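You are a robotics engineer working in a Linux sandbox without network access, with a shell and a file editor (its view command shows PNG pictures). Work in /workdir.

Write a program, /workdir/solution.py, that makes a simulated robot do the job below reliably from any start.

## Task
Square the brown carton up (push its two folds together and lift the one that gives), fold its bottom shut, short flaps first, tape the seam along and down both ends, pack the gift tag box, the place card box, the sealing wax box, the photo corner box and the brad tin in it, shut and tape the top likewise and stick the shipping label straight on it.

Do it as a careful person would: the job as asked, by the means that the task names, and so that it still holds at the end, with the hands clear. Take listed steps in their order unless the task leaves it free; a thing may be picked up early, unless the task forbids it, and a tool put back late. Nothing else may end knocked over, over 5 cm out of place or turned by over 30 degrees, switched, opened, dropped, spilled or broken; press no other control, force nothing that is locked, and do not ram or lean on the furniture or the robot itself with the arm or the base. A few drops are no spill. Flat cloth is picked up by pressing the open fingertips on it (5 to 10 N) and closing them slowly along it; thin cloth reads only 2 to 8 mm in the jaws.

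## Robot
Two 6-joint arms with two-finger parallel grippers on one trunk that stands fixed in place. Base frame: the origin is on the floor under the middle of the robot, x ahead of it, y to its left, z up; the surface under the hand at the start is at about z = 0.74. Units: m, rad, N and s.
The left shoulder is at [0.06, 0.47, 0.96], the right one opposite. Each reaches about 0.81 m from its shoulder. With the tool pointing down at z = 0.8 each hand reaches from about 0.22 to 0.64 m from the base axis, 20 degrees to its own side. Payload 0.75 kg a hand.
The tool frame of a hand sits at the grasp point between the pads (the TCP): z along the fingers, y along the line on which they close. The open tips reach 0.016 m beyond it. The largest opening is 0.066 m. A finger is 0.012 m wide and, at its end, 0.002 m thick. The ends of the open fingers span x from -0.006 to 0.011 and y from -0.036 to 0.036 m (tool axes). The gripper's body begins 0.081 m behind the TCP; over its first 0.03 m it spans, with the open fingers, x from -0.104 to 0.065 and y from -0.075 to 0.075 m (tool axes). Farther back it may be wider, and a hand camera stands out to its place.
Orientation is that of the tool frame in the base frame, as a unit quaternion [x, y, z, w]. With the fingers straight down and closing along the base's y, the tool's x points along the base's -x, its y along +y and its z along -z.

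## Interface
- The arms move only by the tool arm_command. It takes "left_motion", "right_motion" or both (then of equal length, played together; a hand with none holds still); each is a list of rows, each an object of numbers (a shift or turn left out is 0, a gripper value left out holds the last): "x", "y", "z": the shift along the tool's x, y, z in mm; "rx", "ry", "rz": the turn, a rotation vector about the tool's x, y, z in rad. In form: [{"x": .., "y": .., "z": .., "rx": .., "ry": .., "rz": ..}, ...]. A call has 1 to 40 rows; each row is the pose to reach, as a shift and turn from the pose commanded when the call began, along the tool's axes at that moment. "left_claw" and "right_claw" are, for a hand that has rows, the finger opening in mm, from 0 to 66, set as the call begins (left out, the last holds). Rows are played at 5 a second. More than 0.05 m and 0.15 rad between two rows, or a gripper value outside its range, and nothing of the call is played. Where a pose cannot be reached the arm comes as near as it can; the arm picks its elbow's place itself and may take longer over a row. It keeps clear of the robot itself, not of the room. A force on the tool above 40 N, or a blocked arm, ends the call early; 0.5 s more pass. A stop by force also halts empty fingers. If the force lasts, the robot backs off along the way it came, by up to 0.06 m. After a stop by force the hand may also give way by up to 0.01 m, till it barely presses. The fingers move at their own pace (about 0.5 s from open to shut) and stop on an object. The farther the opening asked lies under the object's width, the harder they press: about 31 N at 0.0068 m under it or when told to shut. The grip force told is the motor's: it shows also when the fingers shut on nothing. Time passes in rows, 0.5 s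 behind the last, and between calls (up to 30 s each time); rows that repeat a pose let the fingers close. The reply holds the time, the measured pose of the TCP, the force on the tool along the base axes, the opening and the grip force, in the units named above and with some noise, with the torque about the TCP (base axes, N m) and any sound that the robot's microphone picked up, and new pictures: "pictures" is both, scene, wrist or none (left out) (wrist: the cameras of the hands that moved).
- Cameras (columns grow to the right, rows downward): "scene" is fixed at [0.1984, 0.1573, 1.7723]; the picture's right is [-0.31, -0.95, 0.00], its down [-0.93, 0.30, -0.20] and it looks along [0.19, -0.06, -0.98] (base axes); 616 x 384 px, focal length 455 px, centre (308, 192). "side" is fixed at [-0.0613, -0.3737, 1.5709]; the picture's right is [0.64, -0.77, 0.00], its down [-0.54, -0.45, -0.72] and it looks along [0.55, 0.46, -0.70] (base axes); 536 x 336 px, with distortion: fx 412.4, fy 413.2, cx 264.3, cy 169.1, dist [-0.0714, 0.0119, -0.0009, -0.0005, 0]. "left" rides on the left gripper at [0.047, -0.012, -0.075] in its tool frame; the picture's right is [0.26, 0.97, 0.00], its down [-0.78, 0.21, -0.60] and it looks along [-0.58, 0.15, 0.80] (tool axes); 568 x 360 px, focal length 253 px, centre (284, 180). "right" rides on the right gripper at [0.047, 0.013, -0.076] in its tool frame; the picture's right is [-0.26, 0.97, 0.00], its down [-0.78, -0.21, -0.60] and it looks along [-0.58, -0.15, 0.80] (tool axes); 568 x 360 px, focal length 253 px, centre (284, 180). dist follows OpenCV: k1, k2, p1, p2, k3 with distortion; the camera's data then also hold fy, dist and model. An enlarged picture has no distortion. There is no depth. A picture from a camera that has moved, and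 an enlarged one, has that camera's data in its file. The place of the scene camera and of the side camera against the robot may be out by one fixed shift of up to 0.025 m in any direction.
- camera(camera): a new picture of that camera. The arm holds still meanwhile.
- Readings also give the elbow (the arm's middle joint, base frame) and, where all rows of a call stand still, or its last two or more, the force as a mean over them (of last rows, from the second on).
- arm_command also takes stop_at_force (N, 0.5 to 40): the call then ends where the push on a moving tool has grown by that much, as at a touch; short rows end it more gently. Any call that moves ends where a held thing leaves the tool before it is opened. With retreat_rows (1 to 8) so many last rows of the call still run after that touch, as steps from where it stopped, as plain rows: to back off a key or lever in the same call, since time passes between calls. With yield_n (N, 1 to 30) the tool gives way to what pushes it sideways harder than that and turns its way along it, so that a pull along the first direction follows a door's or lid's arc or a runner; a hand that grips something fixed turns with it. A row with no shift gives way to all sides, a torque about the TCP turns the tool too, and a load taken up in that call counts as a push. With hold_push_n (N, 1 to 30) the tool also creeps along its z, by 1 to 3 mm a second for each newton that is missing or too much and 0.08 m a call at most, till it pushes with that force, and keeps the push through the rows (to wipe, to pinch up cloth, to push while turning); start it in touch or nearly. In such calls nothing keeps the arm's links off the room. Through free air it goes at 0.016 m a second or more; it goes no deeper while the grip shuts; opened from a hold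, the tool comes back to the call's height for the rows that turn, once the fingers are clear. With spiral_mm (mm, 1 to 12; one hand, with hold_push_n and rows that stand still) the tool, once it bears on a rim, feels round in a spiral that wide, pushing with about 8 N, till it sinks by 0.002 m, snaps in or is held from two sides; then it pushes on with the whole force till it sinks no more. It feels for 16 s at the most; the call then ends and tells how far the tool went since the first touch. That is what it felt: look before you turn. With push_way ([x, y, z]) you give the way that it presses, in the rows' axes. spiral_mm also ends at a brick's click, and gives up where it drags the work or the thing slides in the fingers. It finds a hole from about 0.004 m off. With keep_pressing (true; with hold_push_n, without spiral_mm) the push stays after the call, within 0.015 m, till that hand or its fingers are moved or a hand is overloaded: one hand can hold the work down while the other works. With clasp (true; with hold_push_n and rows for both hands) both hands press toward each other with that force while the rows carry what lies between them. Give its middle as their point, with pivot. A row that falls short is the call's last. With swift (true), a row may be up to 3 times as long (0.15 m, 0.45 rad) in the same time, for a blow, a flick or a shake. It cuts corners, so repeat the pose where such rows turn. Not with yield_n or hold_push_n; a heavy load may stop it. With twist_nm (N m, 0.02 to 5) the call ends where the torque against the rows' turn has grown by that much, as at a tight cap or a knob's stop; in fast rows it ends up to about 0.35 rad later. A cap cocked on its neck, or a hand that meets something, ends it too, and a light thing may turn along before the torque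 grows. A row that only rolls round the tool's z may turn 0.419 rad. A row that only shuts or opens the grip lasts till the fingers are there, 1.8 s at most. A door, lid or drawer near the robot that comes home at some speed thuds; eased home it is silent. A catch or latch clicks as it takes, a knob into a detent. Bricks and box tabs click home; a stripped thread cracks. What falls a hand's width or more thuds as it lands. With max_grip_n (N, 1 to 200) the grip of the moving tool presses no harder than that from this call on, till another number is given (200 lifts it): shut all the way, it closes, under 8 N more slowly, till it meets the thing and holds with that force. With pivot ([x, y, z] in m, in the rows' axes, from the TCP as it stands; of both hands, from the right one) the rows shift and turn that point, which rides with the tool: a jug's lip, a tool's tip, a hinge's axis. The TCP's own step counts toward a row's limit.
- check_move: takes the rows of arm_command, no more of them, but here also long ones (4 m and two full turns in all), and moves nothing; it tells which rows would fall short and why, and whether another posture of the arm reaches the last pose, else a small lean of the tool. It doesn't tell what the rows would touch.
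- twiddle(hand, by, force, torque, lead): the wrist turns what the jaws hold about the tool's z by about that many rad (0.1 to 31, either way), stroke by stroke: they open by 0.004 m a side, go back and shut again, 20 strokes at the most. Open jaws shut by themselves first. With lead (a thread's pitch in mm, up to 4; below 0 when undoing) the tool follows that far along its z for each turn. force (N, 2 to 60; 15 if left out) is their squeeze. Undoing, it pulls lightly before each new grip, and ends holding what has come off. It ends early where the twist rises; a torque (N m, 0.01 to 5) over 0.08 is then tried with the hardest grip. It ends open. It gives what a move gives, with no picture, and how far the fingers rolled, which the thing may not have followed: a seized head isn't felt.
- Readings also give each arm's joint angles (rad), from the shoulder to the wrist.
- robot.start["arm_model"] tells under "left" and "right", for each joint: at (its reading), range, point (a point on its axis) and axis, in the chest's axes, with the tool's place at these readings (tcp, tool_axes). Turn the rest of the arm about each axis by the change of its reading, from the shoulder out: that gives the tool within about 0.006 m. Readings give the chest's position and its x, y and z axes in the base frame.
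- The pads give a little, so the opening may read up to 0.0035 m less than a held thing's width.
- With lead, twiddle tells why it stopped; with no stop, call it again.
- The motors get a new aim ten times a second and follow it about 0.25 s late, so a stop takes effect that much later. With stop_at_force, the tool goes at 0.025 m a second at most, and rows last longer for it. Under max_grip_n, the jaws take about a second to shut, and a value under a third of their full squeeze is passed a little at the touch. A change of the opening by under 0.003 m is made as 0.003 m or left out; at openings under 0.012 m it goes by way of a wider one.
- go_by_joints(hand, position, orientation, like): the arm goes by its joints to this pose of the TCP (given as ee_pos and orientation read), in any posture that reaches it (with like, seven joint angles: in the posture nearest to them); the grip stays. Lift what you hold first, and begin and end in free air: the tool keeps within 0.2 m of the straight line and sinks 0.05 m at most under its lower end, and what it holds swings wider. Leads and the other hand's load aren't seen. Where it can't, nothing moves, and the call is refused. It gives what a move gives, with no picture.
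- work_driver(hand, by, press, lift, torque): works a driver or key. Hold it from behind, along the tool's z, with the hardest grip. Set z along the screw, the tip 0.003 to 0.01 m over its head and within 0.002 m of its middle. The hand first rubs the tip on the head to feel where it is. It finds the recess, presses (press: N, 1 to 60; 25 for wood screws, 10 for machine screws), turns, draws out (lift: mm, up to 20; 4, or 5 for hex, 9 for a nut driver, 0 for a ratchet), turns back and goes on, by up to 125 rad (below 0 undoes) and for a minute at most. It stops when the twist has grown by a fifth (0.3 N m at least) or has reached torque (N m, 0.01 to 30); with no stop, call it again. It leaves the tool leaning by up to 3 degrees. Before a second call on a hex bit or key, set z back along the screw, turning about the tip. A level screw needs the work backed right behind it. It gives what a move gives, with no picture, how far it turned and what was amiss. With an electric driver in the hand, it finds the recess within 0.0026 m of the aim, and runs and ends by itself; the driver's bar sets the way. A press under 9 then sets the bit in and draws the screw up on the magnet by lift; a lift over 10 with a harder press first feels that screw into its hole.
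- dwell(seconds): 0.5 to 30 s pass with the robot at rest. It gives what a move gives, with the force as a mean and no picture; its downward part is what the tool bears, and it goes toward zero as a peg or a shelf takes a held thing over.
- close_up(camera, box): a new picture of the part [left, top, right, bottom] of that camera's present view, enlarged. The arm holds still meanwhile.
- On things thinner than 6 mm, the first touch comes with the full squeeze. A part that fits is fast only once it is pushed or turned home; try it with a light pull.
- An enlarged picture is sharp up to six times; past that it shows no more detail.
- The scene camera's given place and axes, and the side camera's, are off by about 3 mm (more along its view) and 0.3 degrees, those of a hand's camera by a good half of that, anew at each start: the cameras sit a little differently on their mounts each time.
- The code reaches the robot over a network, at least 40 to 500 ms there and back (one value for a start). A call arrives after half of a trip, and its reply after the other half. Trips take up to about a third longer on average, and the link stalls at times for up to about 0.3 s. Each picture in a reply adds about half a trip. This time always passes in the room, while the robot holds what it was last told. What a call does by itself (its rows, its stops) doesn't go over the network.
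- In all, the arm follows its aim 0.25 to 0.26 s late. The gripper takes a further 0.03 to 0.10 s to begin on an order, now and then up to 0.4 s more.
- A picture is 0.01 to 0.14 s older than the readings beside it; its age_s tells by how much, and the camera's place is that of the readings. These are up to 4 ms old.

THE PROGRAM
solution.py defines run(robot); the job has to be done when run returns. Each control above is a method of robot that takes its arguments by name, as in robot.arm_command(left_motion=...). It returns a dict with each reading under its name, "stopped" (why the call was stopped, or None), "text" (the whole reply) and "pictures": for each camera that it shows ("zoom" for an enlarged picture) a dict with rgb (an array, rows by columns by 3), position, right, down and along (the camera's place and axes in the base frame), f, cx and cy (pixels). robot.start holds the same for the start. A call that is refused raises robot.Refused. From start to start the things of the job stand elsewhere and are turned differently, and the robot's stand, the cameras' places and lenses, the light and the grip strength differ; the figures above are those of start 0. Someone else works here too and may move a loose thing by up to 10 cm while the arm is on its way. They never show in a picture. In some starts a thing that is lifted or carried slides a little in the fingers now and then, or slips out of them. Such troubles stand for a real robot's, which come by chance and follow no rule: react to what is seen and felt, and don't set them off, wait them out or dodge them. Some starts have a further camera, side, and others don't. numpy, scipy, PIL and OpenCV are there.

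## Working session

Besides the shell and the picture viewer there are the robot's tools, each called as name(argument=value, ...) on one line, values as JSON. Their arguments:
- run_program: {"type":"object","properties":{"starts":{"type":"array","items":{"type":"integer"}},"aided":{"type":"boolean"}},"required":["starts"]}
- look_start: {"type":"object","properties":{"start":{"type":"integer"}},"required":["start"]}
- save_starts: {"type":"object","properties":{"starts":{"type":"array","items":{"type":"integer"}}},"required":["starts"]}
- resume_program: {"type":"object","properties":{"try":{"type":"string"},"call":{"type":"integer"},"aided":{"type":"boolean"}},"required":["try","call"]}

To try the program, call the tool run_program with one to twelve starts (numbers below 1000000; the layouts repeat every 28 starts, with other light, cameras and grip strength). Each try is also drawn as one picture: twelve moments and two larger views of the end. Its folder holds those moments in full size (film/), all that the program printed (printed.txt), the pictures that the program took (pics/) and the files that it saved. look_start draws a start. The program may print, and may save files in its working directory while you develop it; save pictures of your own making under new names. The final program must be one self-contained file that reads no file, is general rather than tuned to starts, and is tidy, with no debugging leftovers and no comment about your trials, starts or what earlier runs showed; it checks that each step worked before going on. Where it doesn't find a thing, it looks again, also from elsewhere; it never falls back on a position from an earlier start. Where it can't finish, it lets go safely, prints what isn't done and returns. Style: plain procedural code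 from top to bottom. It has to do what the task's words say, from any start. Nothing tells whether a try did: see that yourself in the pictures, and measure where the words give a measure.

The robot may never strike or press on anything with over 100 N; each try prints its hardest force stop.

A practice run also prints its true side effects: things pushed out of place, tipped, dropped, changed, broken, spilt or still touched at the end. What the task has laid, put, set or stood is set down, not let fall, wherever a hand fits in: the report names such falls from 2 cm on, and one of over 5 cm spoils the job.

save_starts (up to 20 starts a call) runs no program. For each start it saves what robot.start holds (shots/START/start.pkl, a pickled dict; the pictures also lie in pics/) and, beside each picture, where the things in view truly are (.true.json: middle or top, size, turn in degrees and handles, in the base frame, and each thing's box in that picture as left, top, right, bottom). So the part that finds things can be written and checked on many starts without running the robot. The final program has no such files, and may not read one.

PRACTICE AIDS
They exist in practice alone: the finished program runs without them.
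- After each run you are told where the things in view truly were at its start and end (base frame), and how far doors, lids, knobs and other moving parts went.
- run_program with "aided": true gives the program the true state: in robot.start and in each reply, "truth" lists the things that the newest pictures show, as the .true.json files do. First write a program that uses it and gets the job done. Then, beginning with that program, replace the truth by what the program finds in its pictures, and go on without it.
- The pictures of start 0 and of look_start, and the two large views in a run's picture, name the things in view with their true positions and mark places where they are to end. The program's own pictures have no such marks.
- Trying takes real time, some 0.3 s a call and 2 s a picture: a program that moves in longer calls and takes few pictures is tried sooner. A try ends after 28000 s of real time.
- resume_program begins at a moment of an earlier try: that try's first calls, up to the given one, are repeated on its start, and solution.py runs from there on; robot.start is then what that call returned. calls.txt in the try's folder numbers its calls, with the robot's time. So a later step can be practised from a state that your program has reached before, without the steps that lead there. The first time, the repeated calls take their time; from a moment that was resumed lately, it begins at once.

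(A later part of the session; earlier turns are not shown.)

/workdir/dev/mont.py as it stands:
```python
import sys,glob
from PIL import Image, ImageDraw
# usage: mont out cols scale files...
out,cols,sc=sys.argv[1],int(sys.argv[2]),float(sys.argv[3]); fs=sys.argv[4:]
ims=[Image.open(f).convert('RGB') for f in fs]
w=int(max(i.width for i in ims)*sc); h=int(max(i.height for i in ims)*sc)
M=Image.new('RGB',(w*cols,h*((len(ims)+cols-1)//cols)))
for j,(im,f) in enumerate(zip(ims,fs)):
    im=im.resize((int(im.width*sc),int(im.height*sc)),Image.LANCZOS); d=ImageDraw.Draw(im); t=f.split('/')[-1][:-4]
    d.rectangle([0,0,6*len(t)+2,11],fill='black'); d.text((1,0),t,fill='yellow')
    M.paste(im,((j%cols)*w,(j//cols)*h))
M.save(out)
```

resume_program(try="032_start5", call=53, aided=true)

```text
start 5: the program crashed; ended at 125 s after 8 calls; force stops 0; side effects: none; picture: runs/060_start5/film.png
truly, at the start (base frame, m): brown carton middle [0.43, 0.09, 0.742], turned -90.0 degrees; gift tag box middle [0.52, 0.39, 0.759], turned -93.0 degrees; brown carton inside top [0.388, 0.09, 0.818], turned -90.0 degrees; place card box middle [0.52, 0.3, 0.76], turned -87.0 degrees; sealing wax box middle [0.385, 0.39, 0.757], turned -87.0 degrees; photo corner box middle [0.41, 0.3, 0.758], turned -93.0 degrees; brad tin middle [0.33, 0.3, 0.756], turned -90.0 degrees; shipping label middle [0.414, -0.425, 0.815], turned -90.0 degrees; brown carton back bottom flap middle [0.344, -0.06, 0.751], turned to 0.0 degrees (shut 90.0, open 0.0); brown carton back wall middle [0.43, -0.06, 0.751], turned to 178.0 degrees (shut 90.0, open 0.0); order tray middle [0.435, 0.345, 0.745], turned -90.0 degrees; brown carton front bottom flap middle [0.344, 0.09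, 0.742], turned to 0.0 degrees (shut 90.0, open 0.0); brown carton back top flap middle [0.517, -0.06, 0.751], turned to 0.0 degrees (shut 90.0, open 0.0); brown carton left bottom flap middle [0.348, 0.125, 0.748], turned to 0.0 degrees (shut 90.0, open 0.0); brown carton left wall middle [0.43, 0.125, 0.748], turned to 2.0 degrees (shut 90.0, open 0.0); blue tape gun middle [0.446, -0.265, 0.769], turned 0.0 degrees
truly, at the end (base frame, m): brown carton middle [0.348, 0.027, 0.864], turned -90.0 degrees; gift tag box middle [0.52, 0.39, 0.759], turned -93.0 degrees; brown carton inside top [0.425, 0.027, 0.906], turned -90.0 degrees; place card box middle [0.52, 0.3, 0.76], turned -87.0 degrees; sealing wax box middle [0.385, 0.39, 0.757], turned -87.0 degrees; photo corner box middle [0.41, 0.3, 0.758], turned -93.0 degrees; brad tin middle [0.33, 0.3, 0.756], turned -90.0 degrees; shipping label middle [0.414, -0.425, 0.815], turned -90.0 degrees; brown carton left bottom flap middle [0.423, 0.101, 0.925], turned to 64.4 degrees (shut 90.0, open 0.0); brown carton left wall middle [0.425, 0.136, 0.864], turned to 87.8 degrees (shut 90.0, open 0.0); brown carton back bottom flap middle [0.501, 0.021, 0.95], turned to 0.0 degrees (shut 90.0, open 0.0); brown carton front bottom flap middle [0.348, 0.027, 0.95], turned to 0.3 degrees (shut 90.0, open 0.0); brown carton right bottom flap middle [0.426, -0.054, 0.926], turned to 62.9 degrees (shut 90.0, open 0.0); brown carton right wall middle [0.425, -0.088, 0.864], turned to 87.8 degrees (shut 90.0, open 0.0); brown carton back wall middle [0.501, 0.021, 0.864], turned to 92.2 degrees (shut 90.0, open 0.0); brown carton left top flap middle [0.425, 0.136, 0.782], turned to -0.0 degrees (shut 90.0, open 0.0)
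truly, parts that move: brown carton back bottom flap turns from 90 (shut) to 0 (open) degrees: 0 at the start, 0 to 0 on the way, 0 at the end; brown carton back wall turns from 90 (shut) to 0 (open) degrees: 178 at the start, 91 to 178 on the way, 92.2 at the end; brown carton front bottom flap turns from 90 (shut) to 0 (open) degrees: 0 at the start, 0 to 0.3 on the way, 0.3 at the end; brown carton back top flap turns from 90 (shut) to 0 (open) degrees: 0 at the start, 0 to 0 on the way, 0 at the end; brown carton left bottom flap turns from 90 (shut) to 0 (open) degrees: 0 at the start, 0 to 125.4 on the way, 64.4 at the end; brown carton left wall turns from 90 (shut) to 0 (open) degrees: 2 at the start, 2 to 89 on the way, 87.8 at the end; brown carton right bottom flap turns from 90 (shut) to 0 (open) degrees: -0 at the start, -0 to 121.9 on the way, 62.9 at the end; brown carton right wall turns from 90 (shut) to 0 (open) degrees: 89 at the start, 87.8 to 89 on the way, 87.8 at the end
restored 102.2 102.2
out {'L': 64.4, 'B': 0.0, 'F': 0.3, 'R': 62.9} wall [87.8] [0.348, 0.027, 0.864] -90.0 90 123.2
MARK set clock 125.0
Traceback (most recent call last):
  File "solution.py", line 19, in run
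    go(left=H(0.1)); go(left=H(0.03)); settle('left')
    ~~^^^^^^^^^^^^^
  File "/workdir/dev/lib.py", line 73, in go
    for j in range(k): qs[h].append(solve(h, between(w[i], w[i + 1], (j + 1) / k), qs[h][-1]))
                                    ~~~~~^^^^^^^^^^^^^^^^^^^^^^^^^^^^^^^^^^^^^^^^^^^^^^^^^^^^
  File "/workdir/dev/lib.py", line 29, in solve
    if q is None: raise ValueError(f'out of reach {h} {T[:3,3]} {T[:3,2]}')
                  ^^^^^^^^^^^^^^^^^^^^^^^^^^^^^^^^^^^^^^^^^^^^^^^^^^^^^^^^^
ValueError: out of reach left [0.4273 0.0533 1.0303] [ 0.0291  0.     -0.9996]
```

```bash
cd /workdir; python dev/mont.py tmp/m.png 4 0.62 $(ls runs/060_start5/s0*.png | tail -n 8)
```

```text
(no output)
```

View /workdir/tmp/m.png

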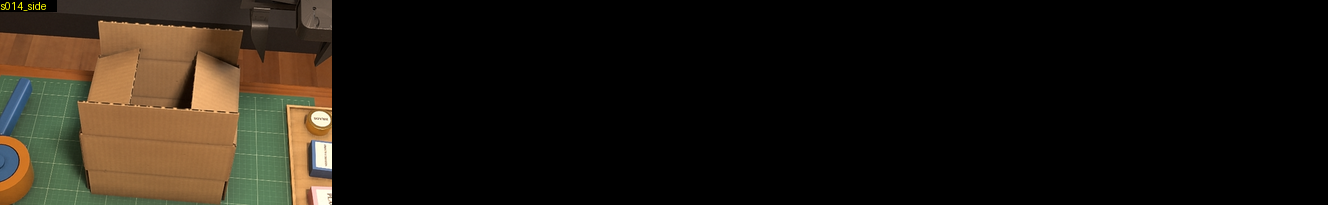

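```bash
cd /workdir; ls; wc -l dev/*.py; cat solution.py
```

```text
__pycache__
dev
mk
pics
runs
shots
solution.py
start0
tmp
   27 dev/e1.py
   27 dev/e2.py
   48 dev/grid.py
  210 dev/lib.py
   93 dev/lib0.py
   12 dev/mont.py
   24 dev/vis.py
  441 total
import sys; sys.path.insert(0, '/workdir/dev')
from lib import *
def run(robot):
    restore(robot, '032_start5', 'stand')
    c = np.array([0.424, 0.022, 0.911]); cam = [0.43, 0.02, 0.93]
    def ends(y, z, w=0.066, th=90, c=c):
        a = azv(th); n = azv(th - 90)
        return {h: tip(c + s * a * (y + w / 2) + 0.02 * n + Z * z, tool(th - 90, 10, 0)) for h, s in SIDE.items()}
    def look(t): snap(cam, 0.15); flaps(t)
    arc = lambda b: ends(0.11 - 0.042 * np.sin(b * D2R) + 0.008 * np.cos(b * D2R), 0.042 * np.cos(b * D2R) + 0.004)
    swing(**ends(0.16, 0.10), left_claw=66, right_claw=66)
    go(**ends(0.135, 0.045))
    pair(arc, range(0, 141, 10), step=0.012); pair(arc, range(130, 49, -20), step=0.012); go(**ends(0.13, 0.12))
    swing(right=pose([0.4, -0.25, 1.05], tool(90, 30, 0)))
    look('out'); c = carton()[0] * [1, 1, 0] + [0, 0, 0.911]
    mark('set')
    for tilt, x in ((0, 0.0), (30, 0.02)):
        H = lambda z: tip(c + x * X + z * Z, tool(0, tilt, 0))
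        go(left=H(0.1)); go(left=H(0.03)); settle('left')
        for z in (0.005, -0.005, -0.015, -0.025):
            go(left=H(z), step=0.005); look((tilt, z)); rep('', 'left')
        go(left=H(0.1)); c = carton()[0] * [1, 1, 0] + [0, 0, 0.911]
    finish()
```

```bash
cd /workdir; cat dev/lib0.py; cat dev/lib.py
```

```text
import numpy as np, json, pickle, os
import cv2
from scipy.spatial.transform import Rotation as Rot
np.set_printoptions(precision=4, suppress=True, linewidth=200)
S = {}
SIDE = {'left': 1, 'right': -1}
X, Y, Z = np.eye(3)
LIM = np.array([[-3.054, 3.054], [-1.815, 1.221], [0.035, 3.106], [-3.054, 3.054], [-1.832, 2.199], [-3.054, 3.054]])
R0 = np.array([[0, 0, 1.], [0, 1, 0], [-1, 0, 0]])
def rot(axis, a): return Rot.from_rotvec(np.asarray(axis, float) * a).as_matrix()
def unit(v): v = np.asarray(v, float); return v / np.linalg.norm(v)
def rotvec(R): return Rot.from_matrix(R).as_rotvec()
def frame(z, x):
    z = unit(z); x = unit(np.asarray(x, float) - z * (z @ x)); return np.c_[x, np.cross(z, x), z]
def pose(p, R):
    T = np.eye(4); T[:3, :3] = R; T[:3, 3] = p; return T
def inv(T): return pose(-T[:3, :3].T @ T[:3, 3], T[:3, :3].T)
def fk(hand, q):
    m = -SIDE[hand]
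    A = rot(Z, m * q[0]); sh = np.array([0.06, 0.47 * SIDE[hand], 0.96])
    e = sh + A @ rot(Y, q[1] - 1.3748) @ X * 0.3058
    B = A @ rot(Y, q[1] + q[2] - np.pi / 2)
    w = e + B @ X * 0.3
    R = B @ rot(X, m * q[3]) @ rot(Y, q[4]) @ rot(X, m * q[5]) @ R0
    return pose(w + R[:, 2] * 0.1998, R)
def ik(hand, T, flip=False):
    m = -SIDE[hand]
    d = T[:3, 3] - T[:3, 2] * 0.1998 - np.array([0.06, 0.47 * SIDE[hand], 0.96])
    yaw = np.arctan2(d[1], d[0]); r = np.linalg.norm(d); el = np.arctan2(d[2], np.hypot(d[0], d[1]))
    if r > 0.6057 or r < 0.02: return None
    a = np.arccos((0.3058 ** 2 + r * r - 0.09) / (2 * 0.3058 * r)); b = np.arccos((0.09 + r * r - 0.3058 ** 2) / (0.6 * r))
    q1 = 1.3748 - (el + a); q2 = np.pi / 2 - (el - b) - q1
    M = (rot(Z, yaw) @ rot(Y, q1 + q2 - np.pi / 2)).T @ T[:3, :3] @ R0.T
    s = -1 if flip else 1
    q4 = s * np.arccos(np.clip(M[0, 0], -1, 1))
    q3 = np.arctan2(s * M[1, 0], -s * M[2, 0]); q5 = np.arctan2(s * M[0, 1], s * M[0, 2])
    return np.array([m * yaw, q1, q2, m * q3, q4, m * q5])
def margin(q): return -9 if q is None else min((q - LIM[:, 0]).min(), (LIM[:, 1] - q).min())
def note(r):
    S['r'] = dict(S.get('r', {}), **r); return r
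def joints(hand): return np.delete(np.array(S['r'][hand + '_joint angles']), 2)
def read(hand): return pose(S['r'][hand + '_ee_pos'], Rot.from_quat(S['r'][hand + '_orientation']).as_matrix())
def force(hand): return np.array(S['r'][hand + '_wrist_force'])
def begin(robot):
    S['robot'] = robot; note(robot.start)
    S['cmd'] = {h: read(h) for h in SIDE}
def between(A, B, t):
    return pose(A[:3, 3] + t * (B[:3, 3] - A[:3, 3]), A[:3, :3] @ rot(rotvec(A[:3, :3].T @ B[:3, :3]), t))
def row(A, B):
    D = inv(A) @ B
    return dict(zip(('x', 'y', 'z', 'rx', 'ry', 'rz'), [float(v) for v in np.r_[D[:3, 3] * 1000, rotvec(D[:3, :3])]]))
def move(left=None, right=None, step=0.03, turn=0.12, hold=0, **opts):
    ways = {h: ([w] if isinstance(w, np.ndarray) else list(w)) for h, w in (('left', left), ('right', right)) if w is not None}
    n = max(len(w) for w in ways.values())
    ways = {h: [S['cmd'][h]] + w + [w[-1]] * (n - len(w)) for h, w in ways.items()}
    dense = {h: [] for h in ways}
    for i in range(n):
        k = 1
        for w in ways.values():
            D = inv(w[i]) @ w[i + 1]
            k = max(k, int(np.ceil(max(np.linalg.norm(D[:3, 3]) / step, np.linalg.norm(rotvec(D[:3, :3])) / turn) - 1e-6)))
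        for h, w in ways.items():
            dense[h] += [between(w[i], w[i + 1], (j + 1) / k) for j in range(k)]
    for h in dense: dense[h] += [dense[h][-1]] * hold
    total = len(next(iter(dense.values())))
    for a in range(0, total, 40):
        args = {h + '_motion': [row(S['cmd'][h], T) for T in d[a:a + 40]] for h, d in dense.items()}
        r = note(S['robot'].arm_command(**args, **opts))
        for h, d in dense.items(): S['cmd'][h] = read(h) if r['stopped'] else d[a:a + 40][-1]
        if r['stopped']:
            print('STOPPED', r['stopped']); break
    return r
def jump(hand, T, flip=False):
    q = ik(hand, T, flip)
    kw = {} if q is None else dict(like=[float(v) for v in np.insert(q, 2, 0)])
    r = note(S['robot'].go_by_joints(hand=hand, position=[float(v) for v in T[:3, 3]], orientation=[float(v) for v in Rot.from_matrix(T[:3, :3]).as_quat()], **kw))
    S['cmd'][hand] = T.copy()
    if r['stopped']: print('STOPPED', r['stopped']); S['cmd'][hand] = read(hand)
    return r
def project(pic, p):
    d = np.asarray(p, float) - pic['position']; z = d @ pic['along']
    return np.stack([pic['cx'] + pic['f'] * (d @ pic['right']) / z, pic['cy'] + pic['f'] * (d @ pic['down']) / z], -1)
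def shot(cam): return note(S['robot'].camera(camera=cam))['pictures'][cam]
def zoom(cam, box): return note(S['robot'].close_up(camera=cam, box=[int(b) for b in box]))['pictures']['zoom']
def zoom_at(cam, p, half, pic):
    u = project(pic, p); H, W = pic['rgb'].shape[:2]
    w = half * pic['f'] / ((np.asarray(p) - pic['position']) @ pic['along'])
    return zoom(cam, [max(0, u[0] - w * 1.6), max(0, u[1] - w), min(W, u[0] + w * 1.6), min(H, u[1] + w)])
CAM = {'left': pose([0.047, -0.012, -0.075], frame([-0.58, 0.15, 0.80], [0.26, 0.97, 0])), 'right': pose([0.047, 0.013, -0.076], frame([-0.58, -0.15, 0.80], [-0.26, 0.97, 0]))}
DOWN = frame(-Z, -X)
def report(tag, hand):
    D = inv(S['cmd'][hand]) @ read(hand)
    print(tag, hand, 'pos', read(hand)[:3, 3], 'err mm', np.round((read(hand)[:3, 3] - S['cmd'][hand][:3, 3]) * 1000, 1), 'deg', np.round(np.degrees(rotvec(D[:3, :3])), 1), 'F', force(hand), 'w', S['r'][hand + '_width'], 't', S['r']['clock'])
import sys; sys.path.insert(0, '/workdir/dev')
from lib0 import *
import lib0
D2R = np.pi / 180
SAG = np.array([0, 1.2, 0.25, 0, 0, 0]) * D2R
FRIC = np.array([0.25, 0.95, 0.6, 0.4, 0.4, 0.3]) * D2R
KNOWN = {5: ([0.9,-0.2,0.4,-2.1,1.0,-2.6], [-0.4,0.3,-0.3,0.8,2.7,1.1]), 13: ([0.6,0.2,-0.4,-2,-0.3,-2.1], [-0.1,0.2,-0.7,0.9,0.2,3.4])}
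def setup(robot, st=5):
    S['robot'] = robot; note(robot.start)
    S['dq'] = {'right': np.radians(KNOWN[st][0]), 'left': np.radians(KNOWN[st][1])}
    S['cmd'] = {h: read(h) for h in SIDE}
    S['q'] = {h: joints(h) + S['dq'][h] for h in SIDE}
    S['play'] = {h: np.zeros(6) for h in SIDE}; S['bias'] = {h: np.zeros(6) for h in SIDE}
    S['pics'] = {c: dict(p) for c, p in robot.start['pictures'].items()}
    S['log'] = []; S['n'] = 0
def mark(name):
    note(S['robot'].dwell(seconds=0.5))
    pickle.dump({k: v for k, v in S.items() if k != 'robot'}, open(f'mark_{name}.pkl', 'wb'))
    print('MARK', name, 'clock', S['r']['clock'])
def restore(robot, run, name):
    S.update(pickle.load(open(f'/workdir/runs/{run}/mark_{name}.pkl', 'rb'))); S['robot'] = robot; S['log'] = []
    print('restored', S['r']['clock'], robot.start.get('clock')); note(robot.start)
def true(h): return fk(h, joints(h) + S['dq'][h])
def aim(h): return fk(h, S['q'][h])
def solve(h, T, near):
    best = None
    for flip in (False, True):
        q = ik(h, T, flip)
        if q is None: raise ValueError(f'out of reach {h} {T[:3,3]} {T[:3,2]}')
        for j in (3, 5): q[j] = near[j] + (q[j] - near[j] + np.pi) % (2 * np.pi) - np.pi
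        if best is None or np.abs(q - near).sum() < np.abs(best - near).sum(): best = q
    return best
def command_for(h, q):
    S['play'][h] = np.clip(S['play'][h] + (q - S['q'][h]) / (0.25 * D2R), -1, 1); S['q'][h] = q
    g = 0.3058 * np.cos(1.3748 - q[1])
    sag = np.array([-0.07, 0.8 + 3.0 * g, 0.45, 0.1, 0.05, -0.25]) * D2R
    fric = np.array([0.16, 0.94 + 1.55 * g, 0.48, 0.25, 0.3, 0.22]) * D2R
    return fk(h, q - S['dq'][h] - sag + fric * S['play'][h] + S['bias'][h])
def play(qs, hold=0, **opts):
    qs = {h: list(v) + [v[-1]] * hold for h, v in qs.items()}
    total = len(next(iter(qs.values())))
    for h, v in qs.items():
        m = min(margin(q - S['dq'][h]) for q in v)
        if m < -0.02: raise ValueError(f'LIMIT {h} {m} {min(v, key=margin)}')
    rows = {h: [S['cmd'][h]] for h in qs}
    for i in range(total):
        new = {h: command_for(h, v[i]) for h, v in qs.items()}
        Ds = [inv(rows[h][-1]) @ new[h] for h in qs]
        k = int(max(max(np.linalg.norm(D[:3, 3]) / 0.048, np.linalg.norm(rotvec(D[:3, :3])) / 0.145) for D in Ds)) + 1
        for h in qs: last = rows[h][-1]; rows[h] += [between(last, new[h], (j + 1) / k) for j in range(k)]
    for a in range(1, len(rows[h]), 40):
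        Ts = {h: v[a:a + 40] for h, v in rows.items()}
        r = note(S['robot'].arm_command(**{h + '_motion': [row(S['cmd'][h], T) for T in v] for h, v in Ts.items()}, **opts))
        for h in Ts: S['cmd'][h] = Ts[h][-1]
        extra = [l for l in r['text'].split('\n') if not l.startswith(('stops so far', 'stopped in', 'clock', 'left_', 'right_', 'chest', 'left joints', 'right joints'))]
        if extra: print('TEXT', r['clock'], extra)
        if r['stopped']:
            print('STOPPED', r['stopped'])
            for h in Ts: S['q'][h] = joints(h) + S['dq'][h]; S['play'][h] *= 0; S['cmd'][h] = command_for(h, S['q'][h])
            break
    return r
def go(left=None, right=None, step=0.03, turn=0.10, **opts):
    ways = {h: ([w] if isinstance(w, np.ndarray) else list(w)) for h, w in (('left', left), ('right', right)) if w is not None}
    n = max(len(w) for w in ways.values())
    ways = {h: [aim(h)] + w + [w[-1]] * (n - len(w)) for h, w in ways.items()}
    qs = {h: [S['q'][h]] for h in ways}
    for i in range(n):
        k = 1
        for w in ways.values():
            D = inv(w[i]) @ w[i + 1]
            k = max(k, int(np.ceil(max(np.linalg.norm(D[:3, 3]) / step, np.linalg.norm(rotvec(D[:3, :3])) / turn) - 1e-6)))
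        for h, w in ways.items():
            for j in range(k): qs[h].append(solve(h, between(w[i], w[i + 1], (j + 1) / k), qs[h][-1]))
    for h, v in qs.items():
        d = np.abs(np.diff(v, axis=0)).max()
        if d > 0.4: print('JOINT JUMP', h, d)
    return play({h: v[1:] for h, v in qs.items()}, **opts)
def best_q(h, T):
    c = [q for q in (ik(h, T, False), ik(h, T, True)) if q is not None]
    if not c: raise ValueError(f'out of reach {h} {T[:3,3]} {T[:3,2]}')
    return min(c, key=lambda q: abs(q[3]) + 100 * (margin(q) < 0))
def swing(left=None, right=None, step=0.03, turn=0.10, **opts):
    ends = {h: (best_q(h, T) if T.ndim == 2 else T) for h, T in (('left', left), ('right', right)) if T is not None}
    n = 1
    while True:
        qs = {h: [S['q'][h] + (q - S['q'][h]) * i / n for i in range(n + 1)] for h, q in ends.items()}
        Ds = [inv(fk(h, a)) @ fk(h, b) for h, v in qs.items() for a, b in zip(v, v[1:])]
        k = max(max(np.linalg.norm(D[:3, 3]) / step, np.linalg.norm(rotvec(D[:3, :3])) / turn) for D in Ds)
        k = max(k, max(np.abs(v[1] - v[0]).max() for v in qs.values()) / 0.2)
        if k <= 1: break
        n = max(n + 1, int(n * k))
    return play({h: v[1:] for h, v in qs.items()}, **opts)
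def hop(h, T):
    q = best_q(h, T) if T.ndim == 2 else T
    C = command_for(h, q)
    r = note(S['robot'].go_by_joints(hand=h, position=[float(v) for v in C[:3, 3]], orientation=[float(v) for v in Rot.from_matrix(C[:3, :3]).as_quat()], like=[float(v) for v in np.insert(q, 2, 0)]))
    S['cmd'][h] = C
    if r['stopped']: print('STOPPED', r['stopped'])
def settle(*hands, n=2, tol=0.0015):
    for _ in range(n):
        bad = [h for h in hands if np.linalg.norm((true(h) - aim(h))[:3, 3]) > tol]
        if not bad: return
        for h in bad:
            e = S['q'][h] - joints(h) - S['dq'][h]; big = np.abs(e) > 0.1 * D2R
            same = big & (e * S['play'][h] > 0)
            S['bias'][h] = S['bias'][h] + np.where(big, e, 0)
            S['play'][h] = np.where(big, np.sign(e), S['play'][h])
        play({h: [S['q'][h]] for h in bad})
def claw(hold=2, **w):
    opts = {k: w.pop(k) for k in ('max_grip_n',) if k in w}
    return play({h: [S['q'][h]] for h in w}, hold=hold, **{h + '_claw': v for h, v in w.items()}, **opts)
def rep(tag, *hands):
    for h in hands or SIDE:
        T = true(h)
        print(tag, h[0], np.round(T[:3, 3], 3), 'err', np.round((T - aim(h))[:3, 3] * 1000, 1), np.round(np.degrees(rotvec(T[:3, :3] @ aim(h)[:3, :3].T)), 1), 'F', force(h), 'w', S['r'][h + '_width'], 't', S['r']['clock'])
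def tool(az, tilt, roll=0):
    "tool leaning by tilt from straight down toward azimuth az; roll 0: closing level, camera on the low side"
    return rot(Z, az * D2R) @ rot(Y, -tilt * D2R) @ DOWN @ rot(Z, roll * D2R)
def tip(p, R, ahead=0.016): return pose(np.asarray(p, float) - R[:, 2] * ahead, R)
def snap(p, half=0.16, cams=('side',), tag=''):
    for c in cams:
        z = zoom_at(c, p, half, S['pics'][c]) if c in ('side', 'scene') else shot(c)
        from PIL import Image
        S['n'] += 1; Image.fromarray(z['rgb']).save(f"s{S['n']:03d}_{tag}{c}.png")
    return z
def things(): return {t['name']: t for t in S['r'].get('truth') or []}
def hinges(tag=''):
    d = things(); o = {}
    for n, t in d.items():
        if 'now' in t: o[''.join(w[0] for w in n.split()[2:4]).upper() if 'flap' in n else n.split()[2] + 'W'] = t['now']
        if n == 'brown carton': o['c'] = (t['centre'], t['yaw'], t['tilt'])
    print('HINGES', tag, o)
def finish(): pickle.dump(S['log'], open('moves.pkl', 'wb'))
PARK = {'left': pose([0.25, 0.6, 1.1], DOWN), 'right': pose([0.25, -0.55, 1.1], DOWN)}
def brick(x, y, z, step=0.015):
    g = np.stack(np.meshgrid(*[np.linspace(a, b, max(2, int(np.ceil((b - a) / step)) + 1)) for a, b in (x, y, z)]), -1).reshape(-1, 3)
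    return g[(np.isin(g[:, 0], x) | np.isin(g[:, 1], y) | np.isin(g[:, 2], z))]
def hull(h, w=0.0):
    pts = [brick((-0.022, 0.022), (-0.075, 0.075), (-0.1, -0.072)), brick((0.036, 0.062), (-0.012 * SIDE[h] - 0.018, -0.012 * SIDE[h] + 0.018), (-0.09, -0.066)),
           brick((-0.122, -0.065), (-0.022, 0.022), (-0.135, -0.1)), brick((-0.07, 0.036), (-0.03, 0.03), (-0.15, -0.1)), brick((-0.035, 0.035), (-0.035, 0.035), (-0.23, -0.15))]
    for z in (0.0, -0.015, -0.03, -0.046, -0.06):
        t = min(1, (0.016 - z) / 0.062)
        pts.append([[x, s * (w / 2 + y), z] for x in (-0.004 - 0.023 * t, 0.008 + 0.019 * t) for y in (0, 0.002 + 0.023 * t) for s in (-1, 1)])
    return np.vstack(pts)
def body(h, T, w=0.0): return hull(h, w) @ T[:3, :3].T + T[:3, 3]
def clasp_pose(h, c, a, v, phi, gap, off=(0, 0)):
    "c tube centre, a long axis (to the left), v bottom->top axis; phi lean toward v; gap: distance off the wall"
    s = SIDE[h]; u = np.cross(v, a); p = phi * D2R
    R = frame(-s * a * np.cos(p) + v * np.sin(p), v * np.cos(p) + s * a * np.sin(p))
    corner = np.array([0.002 - 0.006 * np.clip(phi / 8, -1, 1), 0, 0.015])
    return pose(c + s * (0.1135 + gap) * a + off[0] * u + off[1] * v - R @ corner, R)
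def flaps(tag='', end='bottom'):
    d = things(); c = d.get('brown carton', {})
    print(tag, {n.split()[2][0].upper(): t['now'] for n, t in d.items() if n.endswith(end + ' flap')}, 'wall', [t['now'] for n, t in d.items() if n.endswith(('left wall', 'right wall'))][:1], c.get('centre'), c.get('yaw'), c.get('tilt'), S['r']['clock'])
def azv(a): return np.array([np.cos(a * D2R), np.sin(a * D2R), 0])
def shift(T, d): return pose(T[:3, 3] + np.asarray(d, float), T[:3, :3])
def pair(f, args, **k):
    w = [f(*a) if isinstance(a, tuple) else f(a) for a in args]
    return go(**{h: [v[h] for v in w] for h in w[0]}, **k)
def carton():
    d = things(); t = d['brown carton']; n = azv(t['yaw'] + 90)
    return np.array(t['centre']) + 0.0765 * n, t['yaw'] + 180
ROLLER = np.array([-0.194, -0.033, -0.010])
def gun_pose(p, th, lean):
    "tool pose with the roller's centre at p, travelling toward azimuth th, the handle leaning forward by lean"
    R = frame(azv(th - 90), Z * np.cos(lean * D2R) + azv(th) * np.sin(lean * D2R))
    return pose(np.asarray(p) - R @ S.get('roller', ROLLER), R)
def gunrep(tag):
    t = things().get('blue tape gun'); T = true('right')
    if t: print(tag, 'gun centre in tool', np.round(T[:3, :3].T @ (np.array(t['centre']) - T[:3, 3]) * 1000, 1), 'handle', np.round(T[:3, :3].T @ (np.array(t['handles'][0]) - T[:3, 3]) * 1000, 1), 'F', force('right'), 'w', S['r']['right_width'], S['r']['right_grip_force'])
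    for n, t in things().items():
        if 'tape' in n and n != 'blue tape gun': print(n, {k: v for k, v in t.items() if k not in ('name', 'box')})
def gun_in_hand():
    t = things()['blue tape gun']; T = inv(true('right'))
    c, h = [T[:3, :3] @ np.array(p) + T[:3, 3] for p in (t['centre'], t['handles'][0])]
    u = unit((h - c) * [1, 0, 1]); R = np.c_[u, Y, np.cross(u, Y)]
    S['gun'] = pose(h - 0.235 * u - 0.033 * Y, R)
    return np.round(S['gun'][:3, 3] * 1000), round(np.degrees(np.arctan2(-u[2], u[0])), 1), np.round((c - h)[1] * 1000, 1)
def gun_pose(p, th, lean):
    return pose(p, frame(azv(th - 90), Z * np.cos(lean * D2R) + azv(th) * np.sin(lean * D2R))) @ inv(S['gun'])
def gun_in_hand():
    t = things()['blue tape gun']; T = inv(true('right'))
    c, h = [T[:3, :3] @ np.array(p) + T[:3, 3] for p in (t['centre'], t['handles'][0])]
    v = unit(h - c); psi = np.arcsin(v[1]) + np.arctan2(17, 94); pitch = np.arctan2(-v[2], v[0])
    if S.get('flip'): psi = -np.arcsin(v[1]) + np.arctan2(17, 94); pitch = np.arctan2(-v[2], -v[0])
    R = (rot(Z, np.pi) if S.get('flip') else np.eye(3)) @ rot(Y, pitch) @ rot(Z, psi)
    S['gun'] = pose(h - R @ [0.235, 0.033, 0], R)
    return np.round(S['gun'][:3, 3] * 1000), round(float(np.degrees(pitch)), 1), round(float(np.degrees(psi)), 1)
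STIFF = np.array([140, 160, 300, 30, 150, 20.])
def jac(h, q, p):
    f = lambda v: fk(h, v) @ np.r_[p, 1]
    return np.array([(f(q + 1e-5 * e) - f(q))[:3] / 1e-5 for e in np.eye(6)]).T
def command_for(h, q):
    S['play'][h] = np.clip(S['play'][h] + (q - S['q'][h]) / (0.25 * D2R), -1, 1); S['q'][h] = q
    g = 0.3058 * np.cos(1.3748 - q[1])
    sag = np.array([-0.07, 0.8 + 3.0 * g, 0.45, 0.1, 0.05, -0.25]) * D2R
    fric = np.array([0.16, 0.94 + 1.55 * g, 0.48, 0.25, 0.3, 0.22]) * D2R
    extra = sum((jac(h, q, p).T @ F / STIFF for (hh, _), (p, F) in S.setdefault('push', {}).items() if hh == h), np.zeros(6))
    return fk(h, q - S['dq'][h] - sag + fric * S['play'][h] + S['bias'][h] + extra)
def push(h, F, p=(0, 0, 0.016), key=0): S.setdefault('push', {})[h, key] = (np.array(p, float), np.array(F, float))
def sync(*hands):
    for h in hands or SIDE: S['bias'][h] = np.zeros(6); hop(h, S['q'][h])
def gun_grip(delta=20, u=0.176, t=0.026):
    d = delta * D2R
    return inv(tip([u, 0.033, t], frame([-np.sin(d), 0, np.cos(d)], [-1, 0, 0])))
def roller(): return S['gun'][:3, 3]
def gunlook(tag, c, th, cam=None, half=0.12, update=False, cams=('side',)):
    snap(c if cam is None else cam, half, cams); old = S['gun']; g = gun_in_hand(); W = true('right') @ S['gun']; a = azv(th); n = azv(th - 90)
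    print(tag, 'grip', g[1:], 'roller', np.round([(W[:3, 3] - c) @ v * 1000 for v in (a, n, Z)]), 'lean', round(np.degrees(np.arctan2(W[:3, 0] @ a, W[2, 0]))), 'skew', np.round(np.degrees([W[:3, 2] @ a, W[2, 2]])), force('right'), carton()[0][:2], carton()[1])
    if not update: S['gun'] = old
```

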